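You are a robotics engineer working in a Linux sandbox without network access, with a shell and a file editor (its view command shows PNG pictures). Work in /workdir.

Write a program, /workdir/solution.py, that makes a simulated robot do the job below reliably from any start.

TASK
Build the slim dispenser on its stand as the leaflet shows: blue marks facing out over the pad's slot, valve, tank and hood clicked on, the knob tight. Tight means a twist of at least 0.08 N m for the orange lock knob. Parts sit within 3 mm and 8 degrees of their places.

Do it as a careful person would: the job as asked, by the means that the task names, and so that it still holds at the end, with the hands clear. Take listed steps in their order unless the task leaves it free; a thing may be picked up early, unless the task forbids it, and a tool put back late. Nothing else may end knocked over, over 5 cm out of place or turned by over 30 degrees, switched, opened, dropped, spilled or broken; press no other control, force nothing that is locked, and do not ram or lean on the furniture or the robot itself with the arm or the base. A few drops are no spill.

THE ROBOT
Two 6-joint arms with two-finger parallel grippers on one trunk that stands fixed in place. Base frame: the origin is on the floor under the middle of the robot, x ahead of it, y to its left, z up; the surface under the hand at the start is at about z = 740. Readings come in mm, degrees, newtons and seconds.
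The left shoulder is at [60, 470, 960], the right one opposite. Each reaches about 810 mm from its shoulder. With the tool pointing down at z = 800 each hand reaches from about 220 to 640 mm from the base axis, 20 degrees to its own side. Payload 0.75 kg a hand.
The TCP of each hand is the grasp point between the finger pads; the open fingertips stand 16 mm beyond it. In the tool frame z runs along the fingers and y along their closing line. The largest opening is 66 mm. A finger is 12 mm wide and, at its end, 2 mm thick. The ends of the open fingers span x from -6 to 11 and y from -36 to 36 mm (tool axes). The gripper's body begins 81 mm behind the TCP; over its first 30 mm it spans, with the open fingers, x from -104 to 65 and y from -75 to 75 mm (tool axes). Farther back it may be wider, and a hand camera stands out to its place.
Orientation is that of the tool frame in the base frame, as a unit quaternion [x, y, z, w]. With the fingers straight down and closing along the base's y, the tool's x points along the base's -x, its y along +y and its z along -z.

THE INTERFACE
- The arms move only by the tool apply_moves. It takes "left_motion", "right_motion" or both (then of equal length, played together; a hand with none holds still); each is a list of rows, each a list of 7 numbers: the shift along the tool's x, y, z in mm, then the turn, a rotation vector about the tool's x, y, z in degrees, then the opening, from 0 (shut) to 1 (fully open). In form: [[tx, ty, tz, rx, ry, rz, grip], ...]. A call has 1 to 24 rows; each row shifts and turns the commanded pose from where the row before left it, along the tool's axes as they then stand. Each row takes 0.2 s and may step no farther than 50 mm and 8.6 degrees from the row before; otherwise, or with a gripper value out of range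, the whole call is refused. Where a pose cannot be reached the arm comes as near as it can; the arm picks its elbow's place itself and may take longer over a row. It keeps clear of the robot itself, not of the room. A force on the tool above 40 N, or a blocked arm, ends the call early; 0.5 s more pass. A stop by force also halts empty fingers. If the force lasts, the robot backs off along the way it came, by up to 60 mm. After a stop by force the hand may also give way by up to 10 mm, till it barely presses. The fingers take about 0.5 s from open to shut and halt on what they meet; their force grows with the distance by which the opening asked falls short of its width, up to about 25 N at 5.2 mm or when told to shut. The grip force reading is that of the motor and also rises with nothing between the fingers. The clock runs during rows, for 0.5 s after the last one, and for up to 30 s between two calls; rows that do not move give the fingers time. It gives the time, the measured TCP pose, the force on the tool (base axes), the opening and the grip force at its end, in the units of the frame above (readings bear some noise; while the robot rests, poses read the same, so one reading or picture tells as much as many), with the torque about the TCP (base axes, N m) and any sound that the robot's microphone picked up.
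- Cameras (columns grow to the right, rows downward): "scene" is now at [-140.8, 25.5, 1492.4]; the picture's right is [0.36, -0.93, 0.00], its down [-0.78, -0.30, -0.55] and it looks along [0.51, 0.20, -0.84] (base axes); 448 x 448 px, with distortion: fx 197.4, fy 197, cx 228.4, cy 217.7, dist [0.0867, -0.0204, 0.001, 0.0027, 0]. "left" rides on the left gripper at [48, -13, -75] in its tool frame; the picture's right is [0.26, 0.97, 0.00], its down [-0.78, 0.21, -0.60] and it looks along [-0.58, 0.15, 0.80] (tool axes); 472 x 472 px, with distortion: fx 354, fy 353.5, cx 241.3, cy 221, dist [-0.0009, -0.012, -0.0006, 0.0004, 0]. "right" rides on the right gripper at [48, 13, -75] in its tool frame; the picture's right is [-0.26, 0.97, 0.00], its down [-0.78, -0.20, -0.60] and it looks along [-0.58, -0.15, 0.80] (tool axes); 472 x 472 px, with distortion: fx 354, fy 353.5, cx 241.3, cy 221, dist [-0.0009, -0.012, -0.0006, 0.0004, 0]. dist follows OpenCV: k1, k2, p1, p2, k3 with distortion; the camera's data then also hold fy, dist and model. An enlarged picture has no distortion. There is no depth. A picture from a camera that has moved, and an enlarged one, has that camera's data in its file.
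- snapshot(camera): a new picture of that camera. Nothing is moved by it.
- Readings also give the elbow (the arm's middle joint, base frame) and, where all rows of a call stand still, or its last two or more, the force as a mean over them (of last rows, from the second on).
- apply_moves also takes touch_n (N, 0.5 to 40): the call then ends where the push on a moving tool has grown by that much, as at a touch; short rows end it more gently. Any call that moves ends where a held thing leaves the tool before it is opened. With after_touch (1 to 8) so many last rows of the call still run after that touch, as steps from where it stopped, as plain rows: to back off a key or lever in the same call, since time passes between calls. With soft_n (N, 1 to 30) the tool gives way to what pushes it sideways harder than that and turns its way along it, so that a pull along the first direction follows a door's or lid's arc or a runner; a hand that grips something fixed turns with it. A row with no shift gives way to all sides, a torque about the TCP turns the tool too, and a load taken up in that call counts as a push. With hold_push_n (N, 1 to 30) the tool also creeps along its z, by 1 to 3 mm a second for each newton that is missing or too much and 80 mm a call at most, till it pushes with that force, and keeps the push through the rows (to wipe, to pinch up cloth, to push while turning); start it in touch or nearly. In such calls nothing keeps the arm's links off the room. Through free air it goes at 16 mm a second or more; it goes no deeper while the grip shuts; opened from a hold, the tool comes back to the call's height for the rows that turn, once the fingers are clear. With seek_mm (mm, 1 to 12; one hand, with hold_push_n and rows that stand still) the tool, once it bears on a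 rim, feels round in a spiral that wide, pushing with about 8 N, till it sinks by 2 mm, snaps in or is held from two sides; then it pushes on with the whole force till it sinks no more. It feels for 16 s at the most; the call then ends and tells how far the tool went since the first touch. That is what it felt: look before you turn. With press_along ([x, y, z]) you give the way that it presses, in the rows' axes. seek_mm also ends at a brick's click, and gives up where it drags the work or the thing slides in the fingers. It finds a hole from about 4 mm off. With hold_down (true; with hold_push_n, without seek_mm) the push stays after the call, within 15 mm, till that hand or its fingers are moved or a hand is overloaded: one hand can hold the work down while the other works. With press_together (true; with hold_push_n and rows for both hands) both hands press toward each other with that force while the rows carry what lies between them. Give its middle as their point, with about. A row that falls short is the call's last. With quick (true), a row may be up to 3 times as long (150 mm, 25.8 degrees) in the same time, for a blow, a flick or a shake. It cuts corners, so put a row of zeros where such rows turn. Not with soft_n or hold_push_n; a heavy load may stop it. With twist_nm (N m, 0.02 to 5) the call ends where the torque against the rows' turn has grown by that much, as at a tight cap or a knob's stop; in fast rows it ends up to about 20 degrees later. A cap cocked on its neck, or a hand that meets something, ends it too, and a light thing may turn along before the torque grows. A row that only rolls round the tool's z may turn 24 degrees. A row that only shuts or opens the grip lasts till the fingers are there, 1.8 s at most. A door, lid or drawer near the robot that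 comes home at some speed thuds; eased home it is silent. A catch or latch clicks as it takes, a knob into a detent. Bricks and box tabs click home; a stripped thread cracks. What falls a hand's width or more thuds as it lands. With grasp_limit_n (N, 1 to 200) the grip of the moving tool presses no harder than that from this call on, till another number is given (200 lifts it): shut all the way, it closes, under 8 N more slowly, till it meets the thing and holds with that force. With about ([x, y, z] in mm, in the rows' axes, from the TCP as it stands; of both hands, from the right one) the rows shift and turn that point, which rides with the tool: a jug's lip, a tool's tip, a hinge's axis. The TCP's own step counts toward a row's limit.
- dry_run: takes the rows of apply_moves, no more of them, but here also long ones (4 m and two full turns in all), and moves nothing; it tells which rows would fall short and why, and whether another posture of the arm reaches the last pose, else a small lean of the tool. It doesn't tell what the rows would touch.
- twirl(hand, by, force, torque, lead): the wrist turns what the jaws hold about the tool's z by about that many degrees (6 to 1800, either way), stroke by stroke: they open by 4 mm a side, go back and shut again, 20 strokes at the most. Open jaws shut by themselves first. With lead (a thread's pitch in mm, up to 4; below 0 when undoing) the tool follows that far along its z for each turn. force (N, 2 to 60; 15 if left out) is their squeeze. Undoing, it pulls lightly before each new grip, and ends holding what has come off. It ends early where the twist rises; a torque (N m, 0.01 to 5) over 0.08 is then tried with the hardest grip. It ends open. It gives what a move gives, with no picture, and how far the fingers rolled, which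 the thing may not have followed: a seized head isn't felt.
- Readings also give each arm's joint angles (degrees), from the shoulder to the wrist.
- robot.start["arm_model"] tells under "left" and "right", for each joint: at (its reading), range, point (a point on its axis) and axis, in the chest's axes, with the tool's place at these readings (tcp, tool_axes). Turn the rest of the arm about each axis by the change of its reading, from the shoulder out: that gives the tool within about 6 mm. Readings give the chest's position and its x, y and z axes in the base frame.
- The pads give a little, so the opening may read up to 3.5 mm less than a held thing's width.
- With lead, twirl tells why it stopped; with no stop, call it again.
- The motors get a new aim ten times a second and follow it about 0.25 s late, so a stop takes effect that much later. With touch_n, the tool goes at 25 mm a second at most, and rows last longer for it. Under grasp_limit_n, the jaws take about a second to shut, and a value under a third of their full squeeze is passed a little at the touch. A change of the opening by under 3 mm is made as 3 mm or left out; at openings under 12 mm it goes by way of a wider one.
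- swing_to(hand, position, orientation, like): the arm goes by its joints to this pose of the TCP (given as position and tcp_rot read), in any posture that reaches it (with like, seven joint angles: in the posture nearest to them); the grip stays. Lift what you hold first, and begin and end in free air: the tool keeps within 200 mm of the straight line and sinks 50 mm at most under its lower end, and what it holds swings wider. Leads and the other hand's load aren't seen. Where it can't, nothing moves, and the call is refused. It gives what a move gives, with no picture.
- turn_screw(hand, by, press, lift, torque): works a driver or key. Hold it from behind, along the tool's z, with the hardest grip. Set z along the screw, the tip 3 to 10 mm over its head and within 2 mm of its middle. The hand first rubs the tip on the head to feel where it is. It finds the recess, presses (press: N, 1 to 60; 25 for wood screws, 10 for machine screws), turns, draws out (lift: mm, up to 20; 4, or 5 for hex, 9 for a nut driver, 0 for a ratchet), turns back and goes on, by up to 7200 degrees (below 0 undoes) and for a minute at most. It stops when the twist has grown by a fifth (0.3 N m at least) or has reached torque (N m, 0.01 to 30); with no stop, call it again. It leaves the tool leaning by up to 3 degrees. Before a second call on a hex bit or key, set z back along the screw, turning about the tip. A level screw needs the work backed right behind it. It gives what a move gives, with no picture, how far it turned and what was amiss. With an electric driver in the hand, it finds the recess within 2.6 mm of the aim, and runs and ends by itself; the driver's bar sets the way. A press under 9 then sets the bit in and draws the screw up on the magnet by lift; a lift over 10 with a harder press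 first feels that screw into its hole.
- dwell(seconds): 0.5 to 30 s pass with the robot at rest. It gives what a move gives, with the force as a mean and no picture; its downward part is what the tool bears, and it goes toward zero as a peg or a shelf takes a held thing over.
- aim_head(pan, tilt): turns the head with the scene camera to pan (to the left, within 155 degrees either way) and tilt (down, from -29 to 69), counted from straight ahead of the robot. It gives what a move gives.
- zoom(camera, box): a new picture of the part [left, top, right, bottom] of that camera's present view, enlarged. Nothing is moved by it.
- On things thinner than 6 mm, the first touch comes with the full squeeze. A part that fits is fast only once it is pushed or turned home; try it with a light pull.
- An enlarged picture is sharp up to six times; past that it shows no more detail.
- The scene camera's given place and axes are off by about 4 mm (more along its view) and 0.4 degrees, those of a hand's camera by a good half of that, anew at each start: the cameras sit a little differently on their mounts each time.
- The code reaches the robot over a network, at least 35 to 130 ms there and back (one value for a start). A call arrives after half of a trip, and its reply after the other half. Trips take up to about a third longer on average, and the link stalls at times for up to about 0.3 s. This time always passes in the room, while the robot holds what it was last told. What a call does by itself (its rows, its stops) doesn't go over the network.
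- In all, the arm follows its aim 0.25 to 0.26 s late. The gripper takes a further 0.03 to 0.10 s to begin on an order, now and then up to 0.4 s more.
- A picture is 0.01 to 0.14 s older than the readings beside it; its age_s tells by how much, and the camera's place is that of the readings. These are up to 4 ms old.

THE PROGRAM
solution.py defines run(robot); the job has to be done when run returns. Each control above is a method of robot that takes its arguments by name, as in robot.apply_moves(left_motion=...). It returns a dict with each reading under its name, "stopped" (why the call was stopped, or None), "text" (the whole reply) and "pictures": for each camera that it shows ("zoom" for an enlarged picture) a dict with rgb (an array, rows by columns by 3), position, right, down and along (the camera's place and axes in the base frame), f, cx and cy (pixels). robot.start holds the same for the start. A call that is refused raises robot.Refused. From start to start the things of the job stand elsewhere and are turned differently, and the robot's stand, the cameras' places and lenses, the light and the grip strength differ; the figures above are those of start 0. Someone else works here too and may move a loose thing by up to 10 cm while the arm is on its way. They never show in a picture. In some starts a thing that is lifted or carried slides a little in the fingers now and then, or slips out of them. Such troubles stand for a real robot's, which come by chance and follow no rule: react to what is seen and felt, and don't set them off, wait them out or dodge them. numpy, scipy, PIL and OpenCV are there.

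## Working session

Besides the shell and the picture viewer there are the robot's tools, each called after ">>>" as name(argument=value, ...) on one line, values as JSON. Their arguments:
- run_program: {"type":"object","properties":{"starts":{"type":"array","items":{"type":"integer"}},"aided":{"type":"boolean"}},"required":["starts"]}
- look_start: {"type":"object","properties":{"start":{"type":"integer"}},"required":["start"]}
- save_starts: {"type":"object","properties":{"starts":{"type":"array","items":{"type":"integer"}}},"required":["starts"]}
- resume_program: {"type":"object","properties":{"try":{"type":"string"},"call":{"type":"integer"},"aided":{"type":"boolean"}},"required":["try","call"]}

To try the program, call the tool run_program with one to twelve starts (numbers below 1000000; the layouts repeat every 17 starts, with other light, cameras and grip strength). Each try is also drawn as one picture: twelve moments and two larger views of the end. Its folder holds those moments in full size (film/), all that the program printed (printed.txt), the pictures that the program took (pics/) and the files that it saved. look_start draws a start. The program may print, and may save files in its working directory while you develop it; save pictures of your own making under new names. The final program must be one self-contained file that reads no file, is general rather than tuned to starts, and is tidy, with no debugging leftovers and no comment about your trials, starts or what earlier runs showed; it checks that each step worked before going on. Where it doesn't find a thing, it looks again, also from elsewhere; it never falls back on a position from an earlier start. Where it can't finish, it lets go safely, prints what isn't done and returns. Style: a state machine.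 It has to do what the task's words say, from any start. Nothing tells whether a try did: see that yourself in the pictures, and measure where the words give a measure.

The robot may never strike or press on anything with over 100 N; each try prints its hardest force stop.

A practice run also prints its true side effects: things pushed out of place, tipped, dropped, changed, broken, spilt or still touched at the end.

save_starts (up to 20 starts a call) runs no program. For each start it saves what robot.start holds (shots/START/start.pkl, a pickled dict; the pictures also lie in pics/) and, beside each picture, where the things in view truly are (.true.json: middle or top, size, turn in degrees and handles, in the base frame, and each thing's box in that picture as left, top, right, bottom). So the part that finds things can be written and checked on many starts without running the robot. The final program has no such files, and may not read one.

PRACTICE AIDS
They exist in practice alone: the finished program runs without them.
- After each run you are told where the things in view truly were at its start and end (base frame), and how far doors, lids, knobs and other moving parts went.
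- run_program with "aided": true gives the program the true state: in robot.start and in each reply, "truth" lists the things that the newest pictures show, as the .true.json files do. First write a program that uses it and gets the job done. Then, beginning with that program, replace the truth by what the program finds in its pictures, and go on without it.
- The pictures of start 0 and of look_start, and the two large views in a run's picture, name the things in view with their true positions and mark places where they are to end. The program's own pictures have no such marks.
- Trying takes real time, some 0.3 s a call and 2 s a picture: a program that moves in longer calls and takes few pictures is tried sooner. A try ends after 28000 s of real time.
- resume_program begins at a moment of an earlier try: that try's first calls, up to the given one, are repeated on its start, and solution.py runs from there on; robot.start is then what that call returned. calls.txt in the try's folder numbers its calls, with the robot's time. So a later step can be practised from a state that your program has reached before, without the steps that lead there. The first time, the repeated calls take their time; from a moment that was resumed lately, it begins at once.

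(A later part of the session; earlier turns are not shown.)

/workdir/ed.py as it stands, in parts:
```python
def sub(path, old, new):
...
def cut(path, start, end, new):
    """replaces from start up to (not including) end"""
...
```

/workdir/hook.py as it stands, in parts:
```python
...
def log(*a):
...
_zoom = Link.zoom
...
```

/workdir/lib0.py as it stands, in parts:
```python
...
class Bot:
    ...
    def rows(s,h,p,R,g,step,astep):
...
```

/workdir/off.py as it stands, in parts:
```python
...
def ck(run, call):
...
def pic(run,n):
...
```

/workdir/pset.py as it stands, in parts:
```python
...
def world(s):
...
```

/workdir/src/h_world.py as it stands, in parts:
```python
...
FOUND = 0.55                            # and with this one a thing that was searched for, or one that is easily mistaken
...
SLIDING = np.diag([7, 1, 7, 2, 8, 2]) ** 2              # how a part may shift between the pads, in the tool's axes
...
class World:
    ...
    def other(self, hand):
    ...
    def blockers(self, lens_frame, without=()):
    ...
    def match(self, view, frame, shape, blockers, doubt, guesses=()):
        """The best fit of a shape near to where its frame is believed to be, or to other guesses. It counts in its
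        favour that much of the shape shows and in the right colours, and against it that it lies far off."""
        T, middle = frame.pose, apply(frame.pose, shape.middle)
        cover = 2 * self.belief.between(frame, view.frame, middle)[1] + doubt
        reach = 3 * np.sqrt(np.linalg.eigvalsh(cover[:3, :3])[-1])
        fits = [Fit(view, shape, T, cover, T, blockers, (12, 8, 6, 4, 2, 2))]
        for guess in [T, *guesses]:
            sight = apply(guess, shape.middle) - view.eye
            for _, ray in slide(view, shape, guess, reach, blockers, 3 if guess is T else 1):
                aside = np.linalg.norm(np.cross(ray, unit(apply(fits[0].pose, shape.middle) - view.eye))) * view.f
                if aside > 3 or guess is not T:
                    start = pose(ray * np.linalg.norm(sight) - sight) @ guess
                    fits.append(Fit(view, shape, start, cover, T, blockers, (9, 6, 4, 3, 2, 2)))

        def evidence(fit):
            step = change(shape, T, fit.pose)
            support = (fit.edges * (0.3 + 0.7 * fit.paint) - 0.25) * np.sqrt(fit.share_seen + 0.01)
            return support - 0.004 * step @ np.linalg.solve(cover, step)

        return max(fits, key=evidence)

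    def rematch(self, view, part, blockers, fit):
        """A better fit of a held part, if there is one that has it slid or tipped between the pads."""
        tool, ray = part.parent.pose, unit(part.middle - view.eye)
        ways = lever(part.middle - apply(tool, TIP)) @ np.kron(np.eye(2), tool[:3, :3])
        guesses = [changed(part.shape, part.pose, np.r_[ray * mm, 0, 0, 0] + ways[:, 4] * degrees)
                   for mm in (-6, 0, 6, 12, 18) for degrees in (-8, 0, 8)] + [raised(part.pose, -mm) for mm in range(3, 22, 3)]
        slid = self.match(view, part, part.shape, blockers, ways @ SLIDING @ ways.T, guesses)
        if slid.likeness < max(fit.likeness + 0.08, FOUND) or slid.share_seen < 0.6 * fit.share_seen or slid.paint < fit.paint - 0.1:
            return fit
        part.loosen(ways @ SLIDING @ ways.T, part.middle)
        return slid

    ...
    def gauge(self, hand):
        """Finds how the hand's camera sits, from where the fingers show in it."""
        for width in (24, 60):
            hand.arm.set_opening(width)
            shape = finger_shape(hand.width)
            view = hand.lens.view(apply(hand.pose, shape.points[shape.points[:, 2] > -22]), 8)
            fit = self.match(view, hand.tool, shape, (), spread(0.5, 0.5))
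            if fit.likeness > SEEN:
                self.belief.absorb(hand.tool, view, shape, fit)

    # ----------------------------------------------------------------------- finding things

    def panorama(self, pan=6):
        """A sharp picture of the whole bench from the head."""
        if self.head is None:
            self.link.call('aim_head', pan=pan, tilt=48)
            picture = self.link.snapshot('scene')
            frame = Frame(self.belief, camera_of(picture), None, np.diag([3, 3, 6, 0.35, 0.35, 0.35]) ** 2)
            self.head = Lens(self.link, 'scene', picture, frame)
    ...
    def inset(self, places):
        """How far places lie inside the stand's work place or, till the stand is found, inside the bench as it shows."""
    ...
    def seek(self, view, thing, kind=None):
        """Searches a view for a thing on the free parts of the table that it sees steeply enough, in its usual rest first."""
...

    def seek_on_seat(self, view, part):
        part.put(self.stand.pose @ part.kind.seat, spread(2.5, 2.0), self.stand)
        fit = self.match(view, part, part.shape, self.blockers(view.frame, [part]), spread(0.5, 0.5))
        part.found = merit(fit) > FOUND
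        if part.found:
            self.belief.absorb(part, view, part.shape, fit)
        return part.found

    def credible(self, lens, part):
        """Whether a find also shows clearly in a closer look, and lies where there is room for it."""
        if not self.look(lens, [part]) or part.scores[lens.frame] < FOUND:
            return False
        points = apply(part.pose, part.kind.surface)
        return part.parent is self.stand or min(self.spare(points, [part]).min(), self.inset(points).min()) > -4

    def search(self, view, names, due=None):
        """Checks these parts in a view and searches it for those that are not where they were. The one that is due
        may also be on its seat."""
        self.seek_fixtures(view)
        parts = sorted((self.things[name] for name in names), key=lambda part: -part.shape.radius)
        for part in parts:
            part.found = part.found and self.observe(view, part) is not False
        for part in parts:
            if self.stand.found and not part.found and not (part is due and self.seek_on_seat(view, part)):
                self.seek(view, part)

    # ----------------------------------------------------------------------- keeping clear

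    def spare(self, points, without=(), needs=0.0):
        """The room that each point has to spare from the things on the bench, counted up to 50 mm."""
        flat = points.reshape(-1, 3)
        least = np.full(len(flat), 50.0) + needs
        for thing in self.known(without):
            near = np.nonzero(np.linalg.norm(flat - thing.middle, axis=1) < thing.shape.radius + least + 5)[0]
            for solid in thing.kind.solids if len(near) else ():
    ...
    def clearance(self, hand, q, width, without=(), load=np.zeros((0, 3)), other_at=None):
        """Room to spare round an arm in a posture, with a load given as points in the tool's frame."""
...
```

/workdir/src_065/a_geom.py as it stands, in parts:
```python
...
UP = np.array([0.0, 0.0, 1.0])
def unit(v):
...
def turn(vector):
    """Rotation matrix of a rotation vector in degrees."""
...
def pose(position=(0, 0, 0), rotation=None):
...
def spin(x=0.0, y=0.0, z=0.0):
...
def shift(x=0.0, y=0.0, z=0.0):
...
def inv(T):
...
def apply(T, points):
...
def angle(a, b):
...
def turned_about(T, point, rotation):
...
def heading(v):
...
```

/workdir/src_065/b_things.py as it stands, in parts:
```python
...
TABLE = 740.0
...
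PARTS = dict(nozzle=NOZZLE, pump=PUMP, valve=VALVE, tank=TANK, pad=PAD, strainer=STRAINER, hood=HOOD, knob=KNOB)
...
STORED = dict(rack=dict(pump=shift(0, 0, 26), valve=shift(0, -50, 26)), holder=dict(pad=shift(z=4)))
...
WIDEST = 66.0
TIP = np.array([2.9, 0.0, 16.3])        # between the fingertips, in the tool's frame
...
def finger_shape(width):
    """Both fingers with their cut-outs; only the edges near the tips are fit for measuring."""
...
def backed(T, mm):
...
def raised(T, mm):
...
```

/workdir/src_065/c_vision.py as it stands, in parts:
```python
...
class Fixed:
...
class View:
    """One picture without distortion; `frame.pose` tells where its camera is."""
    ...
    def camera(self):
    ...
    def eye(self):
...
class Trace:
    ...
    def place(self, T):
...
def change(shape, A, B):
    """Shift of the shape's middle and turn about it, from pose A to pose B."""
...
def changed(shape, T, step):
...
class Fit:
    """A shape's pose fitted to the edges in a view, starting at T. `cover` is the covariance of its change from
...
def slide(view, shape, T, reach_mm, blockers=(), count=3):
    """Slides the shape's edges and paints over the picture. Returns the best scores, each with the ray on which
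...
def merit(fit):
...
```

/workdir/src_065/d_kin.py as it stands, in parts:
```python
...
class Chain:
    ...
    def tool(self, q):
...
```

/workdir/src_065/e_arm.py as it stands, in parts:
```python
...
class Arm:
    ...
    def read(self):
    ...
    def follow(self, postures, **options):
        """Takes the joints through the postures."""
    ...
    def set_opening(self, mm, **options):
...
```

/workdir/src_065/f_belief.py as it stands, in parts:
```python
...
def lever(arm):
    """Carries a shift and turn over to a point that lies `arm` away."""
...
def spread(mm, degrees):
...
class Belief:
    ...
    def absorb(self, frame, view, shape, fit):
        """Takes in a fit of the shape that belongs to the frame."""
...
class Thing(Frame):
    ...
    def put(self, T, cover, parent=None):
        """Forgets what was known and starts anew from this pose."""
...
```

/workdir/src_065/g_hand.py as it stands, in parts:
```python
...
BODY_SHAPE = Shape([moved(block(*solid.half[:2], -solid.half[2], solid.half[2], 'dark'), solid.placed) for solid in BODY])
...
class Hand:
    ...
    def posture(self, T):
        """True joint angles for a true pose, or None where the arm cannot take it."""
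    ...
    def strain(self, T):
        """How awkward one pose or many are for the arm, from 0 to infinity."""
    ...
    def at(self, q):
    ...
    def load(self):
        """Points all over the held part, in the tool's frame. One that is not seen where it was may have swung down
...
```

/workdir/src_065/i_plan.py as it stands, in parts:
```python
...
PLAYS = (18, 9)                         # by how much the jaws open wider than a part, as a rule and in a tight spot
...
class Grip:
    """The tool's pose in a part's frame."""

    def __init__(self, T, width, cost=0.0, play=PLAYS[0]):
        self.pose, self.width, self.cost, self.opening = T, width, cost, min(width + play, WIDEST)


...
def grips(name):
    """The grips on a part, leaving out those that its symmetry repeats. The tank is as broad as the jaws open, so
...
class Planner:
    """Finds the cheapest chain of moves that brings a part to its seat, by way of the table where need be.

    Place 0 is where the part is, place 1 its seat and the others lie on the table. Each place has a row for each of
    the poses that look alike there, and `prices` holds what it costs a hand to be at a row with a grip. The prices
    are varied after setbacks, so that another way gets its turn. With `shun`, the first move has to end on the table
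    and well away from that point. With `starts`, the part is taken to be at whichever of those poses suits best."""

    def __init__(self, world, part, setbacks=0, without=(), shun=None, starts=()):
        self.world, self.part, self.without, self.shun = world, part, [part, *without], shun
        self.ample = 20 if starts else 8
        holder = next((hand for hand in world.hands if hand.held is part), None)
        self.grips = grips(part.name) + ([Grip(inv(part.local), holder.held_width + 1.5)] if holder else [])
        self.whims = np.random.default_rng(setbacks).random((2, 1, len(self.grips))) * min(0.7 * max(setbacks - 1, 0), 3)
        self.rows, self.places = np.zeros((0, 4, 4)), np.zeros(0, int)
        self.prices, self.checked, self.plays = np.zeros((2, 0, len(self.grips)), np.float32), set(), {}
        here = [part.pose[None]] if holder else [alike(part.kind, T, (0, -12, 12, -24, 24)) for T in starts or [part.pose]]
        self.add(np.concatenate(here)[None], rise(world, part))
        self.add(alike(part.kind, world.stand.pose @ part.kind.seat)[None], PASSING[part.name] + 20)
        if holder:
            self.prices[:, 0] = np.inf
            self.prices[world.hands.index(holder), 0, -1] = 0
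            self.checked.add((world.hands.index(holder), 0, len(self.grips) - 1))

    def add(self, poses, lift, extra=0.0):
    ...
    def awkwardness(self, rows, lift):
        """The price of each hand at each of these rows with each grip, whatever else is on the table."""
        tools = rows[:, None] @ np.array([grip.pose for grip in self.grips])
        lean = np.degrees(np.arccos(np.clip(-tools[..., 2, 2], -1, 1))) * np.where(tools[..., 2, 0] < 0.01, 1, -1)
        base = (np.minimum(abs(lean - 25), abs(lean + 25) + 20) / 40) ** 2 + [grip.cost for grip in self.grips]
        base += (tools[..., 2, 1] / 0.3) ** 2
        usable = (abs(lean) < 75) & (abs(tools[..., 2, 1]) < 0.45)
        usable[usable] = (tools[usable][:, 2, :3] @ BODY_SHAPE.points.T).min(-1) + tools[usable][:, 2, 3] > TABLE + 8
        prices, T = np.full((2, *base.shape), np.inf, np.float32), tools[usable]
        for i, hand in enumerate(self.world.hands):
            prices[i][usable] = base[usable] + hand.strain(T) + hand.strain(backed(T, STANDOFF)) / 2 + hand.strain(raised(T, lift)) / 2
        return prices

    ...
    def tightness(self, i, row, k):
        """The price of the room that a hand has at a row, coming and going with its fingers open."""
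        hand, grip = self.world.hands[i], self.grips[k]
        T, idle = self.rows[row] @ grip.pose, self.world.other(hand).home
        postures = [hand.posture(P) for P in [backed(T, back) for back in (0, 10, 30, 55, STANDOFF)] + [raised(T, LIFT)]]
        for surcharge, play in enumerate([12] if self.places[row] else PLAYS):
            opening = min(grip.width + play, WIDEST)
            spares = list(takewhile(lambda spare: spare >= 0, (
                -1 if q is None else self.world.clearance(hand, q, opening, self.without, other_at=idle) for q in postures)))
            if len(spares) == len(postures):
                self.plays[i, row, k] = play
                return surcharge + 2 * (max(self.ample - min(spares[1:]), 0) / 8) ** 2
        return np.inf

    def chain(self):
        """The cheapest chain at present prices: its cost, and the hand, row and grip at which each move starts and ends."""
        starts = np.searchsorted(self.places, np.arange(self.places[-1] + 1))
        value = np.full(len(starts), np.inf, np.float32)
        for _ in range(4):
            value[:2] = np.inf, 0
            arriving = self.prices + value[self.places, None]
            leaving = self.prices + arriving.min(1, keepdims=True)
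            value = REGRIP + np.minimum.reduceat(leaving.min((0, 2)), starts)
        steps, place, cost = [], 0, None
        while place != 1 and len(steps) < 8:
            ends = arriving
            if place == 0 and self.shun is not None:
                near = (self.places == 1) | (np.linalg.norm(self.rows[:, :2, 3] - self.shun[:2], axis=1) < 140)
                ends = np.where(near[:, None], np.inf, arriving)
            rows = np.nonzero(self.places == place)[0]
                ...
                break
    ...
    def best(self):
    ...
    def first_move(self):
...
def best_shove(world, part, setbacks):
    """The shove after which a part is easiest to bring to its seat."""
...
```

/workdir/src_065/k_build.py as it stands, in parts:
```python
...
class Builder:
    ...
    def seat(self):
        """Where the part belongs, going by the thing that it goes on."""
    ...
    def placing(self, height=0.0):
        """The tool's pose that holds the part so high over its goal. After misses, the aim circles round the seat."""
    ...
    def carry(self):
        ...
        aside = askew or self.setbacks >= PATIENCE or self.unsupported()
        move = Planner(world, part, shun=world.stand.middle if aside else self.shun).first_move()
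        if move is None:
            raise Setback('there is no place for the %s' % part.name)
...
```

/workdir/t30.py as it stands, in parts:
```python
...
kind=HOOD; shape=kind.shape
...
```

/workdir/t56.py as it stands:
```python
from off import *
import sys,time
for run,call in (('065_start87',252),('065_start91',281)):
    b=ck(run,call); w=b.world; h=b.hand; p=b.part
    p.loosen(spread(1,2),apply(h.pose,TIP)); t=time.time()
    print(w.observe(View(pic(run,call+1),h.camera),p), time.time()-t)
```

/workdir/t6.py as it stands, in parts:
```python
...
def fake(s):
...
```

```bash
cd /workdir; cat >> off.py <<'E'
def zpic(run,call):
    """the picture of the first zoom after that call"""
    d=glob.glob(f'/workdir/runs/{run}*')[0]
    k=sum('zoom' in l for l in open(d+'/calls.txt').read().split('\n')[:call])
    return pic(run,sorted(int(f.split('/')[-1].split('_')[0]) for f in glob.glob(d+'/pics/*_zoom.png'))[k])
E
sed -i 's/%03d//; s/pic(run,call+1)/zpic(run,call)/; s/(.065_start91.,281))/("065_start91",281),("064_start80",344),("042_start10",354))/' t56.py; python t56.py 2>&1 | cut -c1-200
cat > t55.py <<'E'
from off import *
import sys,time
for run in sys.argv[1:]:
    b=ck(run,8); w=b.world
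    for i in range(4):
        hand=w.hands[i//2]; d=zpic(run,2*i+1)
        width=float([l for l in open(f'runs/{run}/log.txt') if l.startswith('  t')][i].split(' w')[1].split()[0])
        view=View(d); shape=finger_shape(width)
        first=json.load(open(f'runs/{run}/pics/000_{hand.side}.json'))
        T=view.camera@inv(np.array([[.26*(1-i//2*2),-.78,-.58,48],[.97,.21*(1-i//2*2),.15*(1-i//2*2),-13*(1-i//2*2)],[0,-.6,.8,-75],[0,0,0,1]]))
        T=pose(T[:3,3],np.linalg.svd(T[:3,:3])[0]@np.linalg.svd(T[:3,:3])[2])
        ray=unit(apply(T,TIP)-view.eye); out=[]
        for mm in (0,-6,-3,3,6):
            G=pose(ray*mm)@T; best=None
            for _,r in slide(view,shape,G,10,(),2):
                s=apply(G,shape.middle)-view.eye
                f=Fit(view,shape,pose(r*np.linalg.norm(s)-s)@G,spread(3.5,.6),T,(),(9,6,4,3,2,2)); best=f if best is None or f.likeness>best.likeness else best
            out.append(f'{best.likeness:.2f}{change(shape,T,best.pose)[:3]}')
        print(run,i,*out)
E
python t55.py 065_start81 065_start83
```

```text
      SLID tank 0.29 0.64 [  1.4 -14.4  -4.8  -1.    0.6  -1.2]
       True tank s=0.64 p=0.88 v=0.67 d=[ -0.8   1.7 -16.9  -0.1   0.4  -0.6]  at[512.6 190.  829.7] inhand[12.1 -0.2 12.7] [0.8 0.1 0. ]
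True 0.8572015762329102
       False tank s=0.39 p=0.87 v=0.72 d=[-5.3  0.3 -3.4  1.5  0.7  1.4] (rematched)  seat[-1.1 -4.  81.7] [ 0.4  0.9 -0.3] inhand[0.2 0.1 0.1] [-0.4 -0.6 -0.1]
False 0.8934130668640137
       False tank s=0.16 p=0.56 v=0.72 d=[ 2.4  3.1 -0.1  2.  -0.6  2.4] (rematched)  seat[ 1.3 -0.6  1. ] [ 0.2 -0.2 -0. ] inhand[0.1 0.1 0. ] [-0.   0.7 -0. ]
False 1.3941128253936768
Traceback (most recent call last):
  File "/workdir/t56.py", line 6, in <module>
    print(w.observe(View(zpic(run,call),h.camera),p), time.time()-t)
          ~~~~~~~~~^^^^^^^^^^^^^^^^^^^^^^^^^^^^^^^^^
  File "all", line 2487, in _o
  File "all", line 1412, in observe
AttributeError: 'Thing' object has no attribute 'scores'. Did you mean: 'slopes'?
065_start81 0 0.89[-0.5  0.4 -0.1] 0.90[-0.5  0.4 -0.1] 0.89[-0.5  0.4 -0.1] 0.89[-0.5  0.4 -0.1] 0.89[-0.5  0.4 -0.1]
065_start81 1 0.88[-0.7  0.3  0.4] 0.88[-0.7  0.3  0.4] 0.88[-0.7  0.3  0.4] 0.88[-0.7  0.3  0.4] 0.88[-0.7  0.3  0.4]
065_start81 2 0.57[-2.6  2.3 -3.6] 0.58[-2.6  2.3 -3.6] 0.58[-2.6  2.3 -3.6] 0.57[-2.5  2.3 -3.6] 0.56[-2.5  2.3 -3.6]
065_start81 3 0.88[-5.5  3.9  3.9] 0.89[-5.5  3.9  3.9] 0.88[-5.5  3.9  3.9] 0.67[-4.9  4.2  1.7] 0.67[-4.9  4.2  1.7]
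065_start83 0 0.92[-1.6  0.6  1.5] 0.92[-1.6  0.6  1.5] 0.92[-1.6  0.6  1.5] 0.91[-1.6  0.6  1.5] 0.91[-1.6  0.6  1.5]
065_start83 1 0.86[-1.8  0.6  2.1] 0.86[-1.8  0.6  2.1] 0.86[-1.8  0.6  2.1] 0.85[-1.8  0.6  2.1] 0.85[-1.8  0.6  2.1]
065_start83 2 0.89[-0.3  4.5  1.4] 0.90[-0.3  4.5  1.4] 0.90[-0.3  4.5  1.4] 0.71[-0.2  4.3  1.1] 0.58[ 2.4  2.9 -5.1]
065_start83 3 0.88[-0.5  4.4  1.8] 0.88[-0.5  4.4  1.8] 0.88[-0.5  4.4  1.8] 0.87[-0.5  4.4  1.8] 0.87[-0.5  4.4  1.8]
```

```bash
cd /workdir; cat > t57.py <<'E'
from off import *
for run,call in (("065_start91",281),("064_start80",344)):
    b=ck(run,call); w=b.world; h=b.hand; p=b.part
    view=View(zpic(run,call),h.camera); bl=w.blockers(view.frame,[p]); tool=h.pose
    ways = lever(p.middle - apply(tool, TIP)) @ np.kron(np.eye(2), tool[:3, :3])
    for mm in (-12,-8,-4,0,3,6,9,12):
        f=Fit(view,p.shape,raised(p.pose,-mm),ways@SLIDING@ways.T,p.pose,bl,(9,6,4,3,2,2))
        print(mm, round(f.likeness,2), round(f.paint,2), round(f.share_seen,2), change(p.shape,p.pose,f.pose))
E
python t57.py; grep -B14 "SETBACK the tank does not show" runs/064_start80/log.txt | sed 's/lag\[[^]]*\]//' | cut -c1-150
```

```text
-12 0.33 0.88 0.72 [ 0.4 -0.1 11.9 -0.4 -0.  -0. ]
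-8 0.26 0.8 0.72 [ 1.1  0.7  7.3  0.  -0.2 -0.1]
-4 0.3 0.92 0.72 [ 0.1 -0.1  3.5 -0.4  0.3  0.1]
0 0.35 0.89 0.73 [ 0.6  0.3 -0.8 -0.  -0.4 -0.1]
3 0.56 0.82 0.73 [-0.1 -0.3 -4.8 -0.5  0.4 -0.4]
6 0.74 0.72 0.72 [-0.2 -0.7 -5.2 -0.8  0.2 -0.6]
9 0.33 0.87 0.73 [ 0.7  0.7 -9.   0.2 -0.4  0.2]
12 0.31 0.81 0.73 [ -0.1  -0.2 -10.9  -0.1  -0.1  -0.2]
-12 0.16 0.55 0.58 [ 2.   0.1 12.1 -0.1 -1.2  0.2]
-8 0.15 0.59 0.7 [ 1.9  0.4  8.2  0.7 -0.8 -0.9]
-4 0.2 0.67 0.71 [ 1.1  0.6  3.8  1.1 -0.2  0. ]
0 0.12 0.6 0.72 [ 2.2  1.1 -0.2  0.7 -0.8  0.2]
3 0.15 0.57 0.72 [ 0.7 -1.2 -3.5 -0.8  0.1 -0.7]
6 0.15 0.6 0.72 [ 1.5  0.6 -6.3  0.4 -0.9 -0.1]
9 0.19 0.69 0.72 [ 1.8 -0.1 -9.2 -0.  -1.3  0.3]
12 0.15 0.75 0.72 [  0.2   0.4 -11.9   0.   -0.4  -0.7]
  t346 l1 at[469.   94.4 922.5]  F[-2.5  3.5 -1.3] w55.3    
  t347 l1 at[468.7  94.4 922.5]  F[-0.6  1.7 -1. ] w55.3    
INSERT tank [ 1.  13.9  1.5] 1 0 cpu64 #334
  t348 l1 at[467.2  95.4 917.2]  F[ 3.2 -2.9 -0.7] w55.3    
  t349 l1 at[467.8  95.6 915.7]  F[ 2.3 -2.2 -0.3] w55.3    
  t350 l1 at[468.   95.6 914.5]  F[ 1.7 -3.2 -1.1] w55.3    
  t350 l1 at[468.1  95.7 912.4]  F[ 2.3 -3.6 -0.4] w55.3    
  t351 l1 at[467.9  96.  910.1]  F[ 1.5 -1.8  1.7] w55.3    
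  t352 l1 at[468.3  95.9 910. ]  F[ 0.9 -1.4  6.4] w55.3    
  t353 l1 at[468.5  95.7 909.6]  F[-1.1 -2.   7.8] w55.3    
  t354 l4 at[468.5  95.6 909.6]  F[0.4 1.2 7.3] w55.3    
   TRUE  body(471, 90, 853, 0)
      130 False tank s=0.35 p=0.91 v=0.72 d=[ 0.5  1.  -0.5  1.  -0.8  0.5] (rematched)  seat[ 1.3 -0.6  1. ] [ 0.2 -0.2 -0. ] inhand[0.1 0.1 0. ] [-0
      131 False tank s=0.36 p=0.88 v=0.72 d=[ 0.7  1.1 -0.5  1.  -1.   0.6] (rematched)  seat[ 1.3 -0.6  1. ] [ 0.2 -0.2 -0. ] inhand[0.1 0.1 0. ] [-0
SETBACK the tank does not show in the fingers
```

```bash
cd /workdir; python - <<'E'
from ed import *
sub('h','''        fits = [Fit(view, shape, T, cover, T, blockers, (12, 8, 6, 4, 2, 2))]
''','''        fits = [Fit(view, shape, guess, cover, T, blockers, (12, 8, 6, 4, 2, 2)) for guess in [T, *guesses]]
''')
sub('h','''        if slid.likeness < max(fit.likeness + 0.08, FOUND) or slid.share_seen < 0.6 * fit.share_seen or slid.paint < fit.paint - 0.1:
''','''        wanted = max(fit.likeness + 0.08 + 2 * max(fit.paint - slid.paint - 0.1, 0), FOUND)
        if slid.likeness < wanted or slid.share_seen < 0.6 * fit.share_seen:
''')
cut('h','''        for width in (24, 60):''','''    # ----------------------------------------------------------------------- finding things''','''        wanted = 2
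        for width, likeness in ((60, 0.75), (24, 0.75), (45, 0.7), (34, 0.65), (54, FOUND)):
            hand.arm.set_opening(width)
            shape = finger_shape(hand.width)
            view = hand.lens.view(apply(hand.pose, shape.points[shape.points[:, 2] > -22]), 8)
            guesses = [hand.pose @ pose(step) for step in product((-4, 4), repeat=3)]
            fit = self.match(view, hand.tool, shape, (), spread(0.5, 0.5), guesses)
            if fit.likeness > likeness:
                self.belief.absorb(hand.tool, view, shape, fit)
                wanted -= 1
            if not wanted:
                break

''')
cut('h','    def seek_on_seat(self, view, part):','    def credible','''    def seek_at(self, view, part, fixture, place):
        """Looks for a part at a place of a fixture."""
        part.put(fixture.pose @ place, spread(2.5, 2.0), fixture)
        fit = self.match(view, part, part.shape, self.blockers(view.frame, [part]), spread(0.5, 0.5))
        part.found = merit(fit) > FOUND
        if part.found:
            self.belief.absorb(part, view, part.shape, fit)
        return part.found

''')
sub('h','''        return part.parent is self.stand or min(''','''        return part.parent is not None or min(''')
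cut('h','''        for part in parts:
            if self.stand.found and not part.found''','''    # ----------------------------------------------------------------------- keeping clear''','''        for part in parts:
            places = [(self.stand, part.kind.seat)] * (part is due) + [
                (self.things[name], stored[part.name]) for name, stored in STORED.items() if part.name in stored]
            if self.stand.found and not part.found and not any(self.seek_at(view, part, *place) for place in places if place[0].found):
                self.seek(view, part)

''')
sub('h','''        may also be on its seat."""''','''        may also be on its seat, and one that is kept in a rack may still be there."""''')
E
grep -n "STORED" -A3 src/b_things.py | head -20; grep -n "seek_on_seat" *.py src/*.py | grep -v solution | head; sed -i 's/,("042_start10",354)//' t56.py; python t56.py | cut -c1-150; grep -n "^def pose" -A6 src/a_geom.py
```

```text
114:STORED = dict(rack=dict(pump=shift(0, 0, 26), valve=shift(0, -50, 26)), holder=dict(pad=shift(z=4)))
115-
116-WORK_PLACE = np.array([(-230, -338), (325, 440)])       # the part of the bench round the stand, which is bolted to it
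117-NEIGHBOUR = Kind(                       # the next work place along the bench, in the stand's frame
--
124:    skins = [moved(skin, T) for name, T in STORED[fixture].items() for skin in PARTS[name].skins]
125-    return Kind(FIXTURES[fixture].skins + skins, FIXTURES[fixture].solids)
126-
127-# --------------------------------------------------------------------------- the gripper
      SLID tank 0.29 0.64 [  1.4 -14.4  -4.8  -1.    0.7  -1.2]
       True tank s=0.64 p=0.88 v=0.67 d=[ -0.8   1.7 -16.9  -0.1   0.5  -0.6]  at[512.6 190.  829.7] inhand[12.1 -0.2 12.7] [0.8 0.1 0. ]
True 1.8719866275787354
      SLID tank 0.39 0.73 [ 5.  -1.  -1.8 -2.3 -0.5 -1.9]
       True tank s=0.73 p=0.68 v=0.72 d=[-0.3 -0.7 -5.2 -0.8  0.2 -0.6]  seat[-1.6 -5.7 76.5] [-0.4  1.1 -0.9] inhand[ 2.4 -0.   4.8] [ 0.6 -0.4  0.1]
True 1.805516242980957
       False tank s=0.16 p=0.56 v=0.72 d=[ 2.4  3.1 -0.1  2.  -0.6  2.4] (rematched)  seat[ 1.3 -0.6  1. ] [ 0.2 -0.2 -0. ] inhand[0.1 0.1 0. ] [-0.  
False 1.6905910968780518
34:def pose(position=(0, 0, 0), rotation=None):
35-    T = np.eye(4)
36-    T[:3, 3] = position
37-    if rotation is not None:
38-        T[:3, :3] = rotation
39-    return T
40-
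```

```bash
cd /workdir; python - <<'E'
from ed import *
sub('h','''        part.put(fixture.pose @ place, spread(2.5, 2.0), fixture)
''','''        part.put(fixture.pose @ place, spread(2.5, 2.0), fixture)
        part.sure = 0.0
''')
E
cat > t58.py <<'E'
from off import *
def wl(T): return round(angle(T[:3,2],-UP)*(1 if T[2,0]<.01 else -1))
b=ck('065_start84',412); w=b.world; p=b.part; h=b.hand
G=w.stand.pose@b.move.goal@b.move.grip.pose
print('planned lean',wl(G),G[2,:], 'part z', (w.stand.pose@b.move.goal)[2,:3], 'now', wl(h.pose))
G2=b.placing(); print(wl(G2),G2[2], h.strain(G2), h.strain(backed(G2,80)), h.strain(raised(G2,35)))
for T in (G,G2):
  print([round(w.clearance(h,h.posture(backed(T,k)),52,[p]),1) for k in (0,10,30,55,80)], (T[2,:3]@BODY_SHAPE.points.T).min()+T[2,3]-TABLE)
pl=Planner(w,p); print(pl.first_move(), len(pl.checked), np.isfinite(pl.prices[0,:,-1]).sum())
import collections
print(collections.Counter((s[0],s[2]==len(pl.grips)-1,round(float(pl.rows[s[1]][2,2]),2),bool(np.isinf(pl.prices[s]))) for s in pl.checked))
E
python t58.py
```

```text
planned lean 45 [ -0.7  -0.   -0.7 773.2] part z [-0.6  0.8 -0.2] now -35
45 [ -0.7  -0.   -0.7 772.9] 0.0 0.0 0.0
[np.float64(14.3), np.float64(12.7), np.float64(12.6), np.float64(13.7), np.float64(9.3)] 36.00120291570556
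[np.float64(14.8), np.float64(19.1), np.float64(19.2), np.float64(19.8), np.float64(12.1)] 35.870673839081974
None 476 1618
Counter({(np.int64(0), np.True_, -1.0, True): 400, (np.int64(0), np.False_, -1.0, False): 48, (np.int64(0), np.False_, -1.0, True): 7, (np.int64(0), np.False_, -0.17, True): 6, (np.int64(0), np.False_, -0.17, False): 5, (np.int64(0), np.False_, 0.21, False): 4, (np.int64(0), np.False_, 0.21, True): 3, (np.int64(0), np.False_, 1.0, False): 2, (0, True, -1.0, False): 1})
```

```bash
cd /workdir; python - <<'E'
from ed import *
cut('i','''    are varied after setbacks''','''        self.whims''','''    are varied after setbacks, so that another way gets its turn. With `shun`, the first move has to end on the table
    and well away from that point; with `anywhere`, no more has to follow. With `starts`, the part is taken to be at
    whichever of those poses suits best."""

    def __init__(self, world, part, setbacks=0, without=(), shun=None, anywhere=False, starts=()):
        self.world, self.part, self.without, self.shun, self.anywhere = world, part, [part, *without], shun, anywhere
        self.ample, self.grips = 20 if starts else 8, grips(part.name)
        holder = next((hand for hand in world.hands if hand.held is part), None)
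        if holder:
            facing = spin(z=0 if part.kind.turns else heading(part.local[1, :3]) - 90)
            self.grips = self.grips + [Grip(inv(part.local @ facing), holder.held_width + 1.5, leeway=3)]
''')
sub('i','''here = [part.pose[None]] if holder else''','''here = [[part.pose @ facing]] if holder else''')
sub('i','''    """The tool's pose in a part's frame."""

    def __init__(self, T, width, cost=0.0, play=PLAYS[0]):
        self.pose, self.width, self.cost, self.opening = T, width, cost, min(width + play, WIDEST)
''','''    """The tool's pose in a part's frame. With leeway, the part may be let go that many mm over the table."""

    def __init__(self, T, width, cost=0.0, play=PLAYS[0], leeway=0):
        self.pose, self.width, self.cost, self.leeway, self.opening = T, width, cost, leeway, min(width + play, WIDEST)
''')
sub('i','''        T, idle = self.rows[row] @ grip.pose, self.world.other(hand).home
''','''        T, idle = raised(self.rows[row] @ grip.pose, grip.leeway * (self.places[row] > 1)), self.world.other(hand).home
''')
sub('i','''        usable[usable] = (tools''','''        usable &= tools[..., 2, :3] @ TIP + tools[..., 2, 3] - 5 * abs(tools[..., 2, 0]) + [grip.leeway for grip in self.grips] > TABLE
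        usable[usable] = (tools''')
sub('i','''            value[:2] = np.inf, 0
''','''            value[:2], value[2:] = (np.inf, 0), 0 if self.anywhere else value[2:]
''')
sub('i','''len(steps) < 8:''','''len(steps) < (2 if self.anywhere else 8):''')
sub('k','''        move = Planner(world, part, shun=world.stand.middle if aside else self.shun).first_move()
''','''        move = (Planner(world, part, shun=world.stand.middle if aside else self.shun).first_move()
                or Planner(world, part, shun=world.stand.middle, anywhere=True).first_move())
''')
E
grep -n "^TIP" src/*.py; python t58.py | tail -2; cat t47.py
```

```text
src/b_things.py:130:TIP = np.array([2.9, 0.0, 16.3])        # between the fingertips, in the tool's frame
<off.Move object at 0x7fcf7fe9e210> 14 3599
Counter({(np.int64(0), np.True_, -0.17, False): 3, (np.int64(0), np.False_, 0.21, False): 3, (np.int64(0), np.False_, 0.21, True): 3, (np.int64(0), np.False_, 1.0, False): 2, (np.int64(0), np.True_, -0.17, True): 2, (0, True, -1.0, False): 1})
import sys
args=sys.argv[1:]; sys.argv=sys.argv[:1]
exec(open('t6.py').read().split("if __name__")[0])
only=args[0].split(',')
for s in map(int,args[1:]):
    w=fake(s); t=time.time(); out=[]; rng=np.random.default_rng(s)
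    for k in PARTS:
        p=w.things[k]; T0=p.pose
        if k in only:
            res=''
            for rest in p.kind.rests:
                n=0
                for _ in range(100):
                    a=rng.random(); at=a*T0[:3,3]+(1-a)*w.stand.pose[:3,3]+rng.normal(size=3)*45
                    T=shift(at[0],at[1],740)@spin(z=rng.random()*360)@rest
                    pts=apply(T,p.kind.surface)
                    if w.spare(pts,[p]).min()<3 or w.inset(pts).min()<0 or at[0]<240: continue
                    p.put(T,spread(1,1))
                    pl=Planner(w,p); c,st=pl.best()
                    if not st:
                        m=best_shove(w,p,0); res+='S' if m else 'X'
                    else: res+=str(len(st)//2)
                    n+=1
                    if n==2: break
                res+=' '
            out.append(k[:4]+' '+res)
        p.put(w.stand.pose@p.kind.seat,spread(1,1))
    print(s,f'{time.time()-t:.0f}s',*out,sep='| ',flush=True)
```

```bash
cd /workdir; cat > t59.py <<'E'
import sys
args=sys.argv[1:]; sys.argv=sys.argv[:1]
exec(open('t6.py').read().split("if __name__")[0])
only=args[0].split(',')
def settle(p,T):
    # the rest that the part falls into
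    for way in p.kind.steady:
        for R in way:
            if abs(R[2,2]-T[2,2])<0.02 and (not p.kind.turns or abs(R[2,0]-T[2,0])<0.02 or len(p.kind.turns)>1):
                if R is way[0]: return T
                up=way[0][2,2]; z=T[:3,2]; ax=unit(np.cross(UP,z)); a=np.degrees(np.arccos(up)-np.arccos(z[2]))
                T=turned_about(T,apply(T,p.shape.middle),turn(ax*a))
                return raised(T,740-apply(T,p.shape.points)[:,2].min())
    return T
def play(w,p,rng):
    res=''
    for n in range(6):
        m=Planner(w,p).first_move()
        if m is None:
            return res+('S' if best_shove(w,p,0) else 'X')
        tool=p.pose@m.grip.pose
        P=changed(p.shape,raised(p.pose,-rng.choice([0,0,0,3,6])),rng.normal(size=6)*(.5,.5,.5,1,1,1))
        p.parent,p.local=Fixed(tool),inv(tool)@P; m.hand.held,m.hand.held_width=p,m.grip.width-1.3
        m2=Planner(w,p).first_move(); 
        if m2 is None: m2=Planner(w,p,shun=w.stand.middle,anywhere=True).first_move(); res+='a'
        m.hand.held=None; p.parent=None
        if m2 is None: return res+'!'
        if m2.seats: return res+'.'
        res+='-'; p.put(settle(p,w.stand.pose@m2.goal),spread(1,1))
    return res+'LOOP'
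for s in map(int,args[1:]):
    w=fake(s); t=time.time(); out=[]; rng=np.random.default_rng(s)
    for k in PARTS:
        p=w.things[k]; T0=p.pose
        if k in only:
            res=''
            for rest in p.kind.rests:
                for _ in range(100):
                    a=rng.random(); at=a*T0[:3,3]+(1-a)*w.stand.pose[:3,3]+rng.normal(size=3)*45
                    T=shift(at[0],at[1],740)@spin(z=rng.random()*360)@rest
                    pts=apply(T,p.kind.surface)
                    if w.spare(pts,[p]).min()<3 or w.inset(pts).min()<0 or at[0]<240: continue
                    p.put(T,spread(1,1)); res+=play(w,p,rng)+' '; break
            out.append(k[:4]+' '+res)
        p.put(w.stand.pose@p.kind.seat,spread(1,1))
    print(s,f'{time.time()-t:.0f}s',*out,sep='| ',flush=True)
E
(timeout 560 python t59.py nozzle,pump,valve,strainer,knob,hood,pad,tank 0 1 2 7 > /tmp/o1 2>&1 & timeout 560 python t59.py nozzle,pump,valve,strainer,knob,hood,pad,tank 11 12 3 10 > /tmp/o2 2>&1; wait); cat /tmp/o1 /tmp/o2
```

```text
0| 222s| nozz . . -. | pump . . -. | valv . . -. X | tank . -. . . -. -. | pad --. X X X X | stra . . -. | hood . -. -. S -. | knob . -. X 
1| 109s| nozz . -. -. | pump . -. -. | valv . . . -. | tank . -. . . -. -. | pad . -. X X --. | stra . S -. | hood -. S -. X -. | knob . . -. 
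2| 121s| nozz . . -. | pump . S -. | valv . . -. --. | tank . . . . -. -. | pad X --. X X X | stra . -. X | hood . -. X . . | knob . -. -. 
7| 95s| nozz . -. -. | pump X -. X | valv . . -. -. | tank . -. . . -. -. | pad . --. X X --. | stra . . -. | hood . -. -. . . | knob . . -. 
11| 171s| nozz . -. --. | pump . -. --. | valv . . -. --. | tank . -. -. . -. -. | pad X -. X X X | stra . -. -. | hood -. S -. . -. | knob . . -. 
12| 100s| nozz . -. -. | pump . . --. | valv . . . --. | tank . -. . . -. -. | pad X X X X X | stra . . -. | hood . -. -. X . | knob . . -. 
3| 98s| nozz . -. -. | pump . . --. | valv . . . -. | tank . . . . -. -. | pad . X X X --. | stra . . -. | hood . -. a! . . | knob . -. -. 
10| 91s| nozz . -. -. | pump . . -. | valv . . . --. | tank . . . -. -. | pad -. --. X X X | stra . . -. | hood . -. -. . . | knob . . -. 
```

```bash
cd /workdir && cat mk.sh && ./mk.sh && wc -l src/*.py solution.py
```

```text
#!/bin/bash
# mk.sh [extra files]: builds solution.py with the development hook
cat src/*.py hook.py "$@" > solution.py && python -m py_compile solution.py
   231 src/a_geom.py
   173 src/b_things.py
   337 src/c_vision.py
    71 src/d_kin.py
   166 src/e_arm.py
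   139 src/f_belief.py
   215 src/g_hand.py
   323 src/h_world.py
   300 src/i_plan.py
   518 src/k_build.py
  2664 solution.py
  5137 total
```

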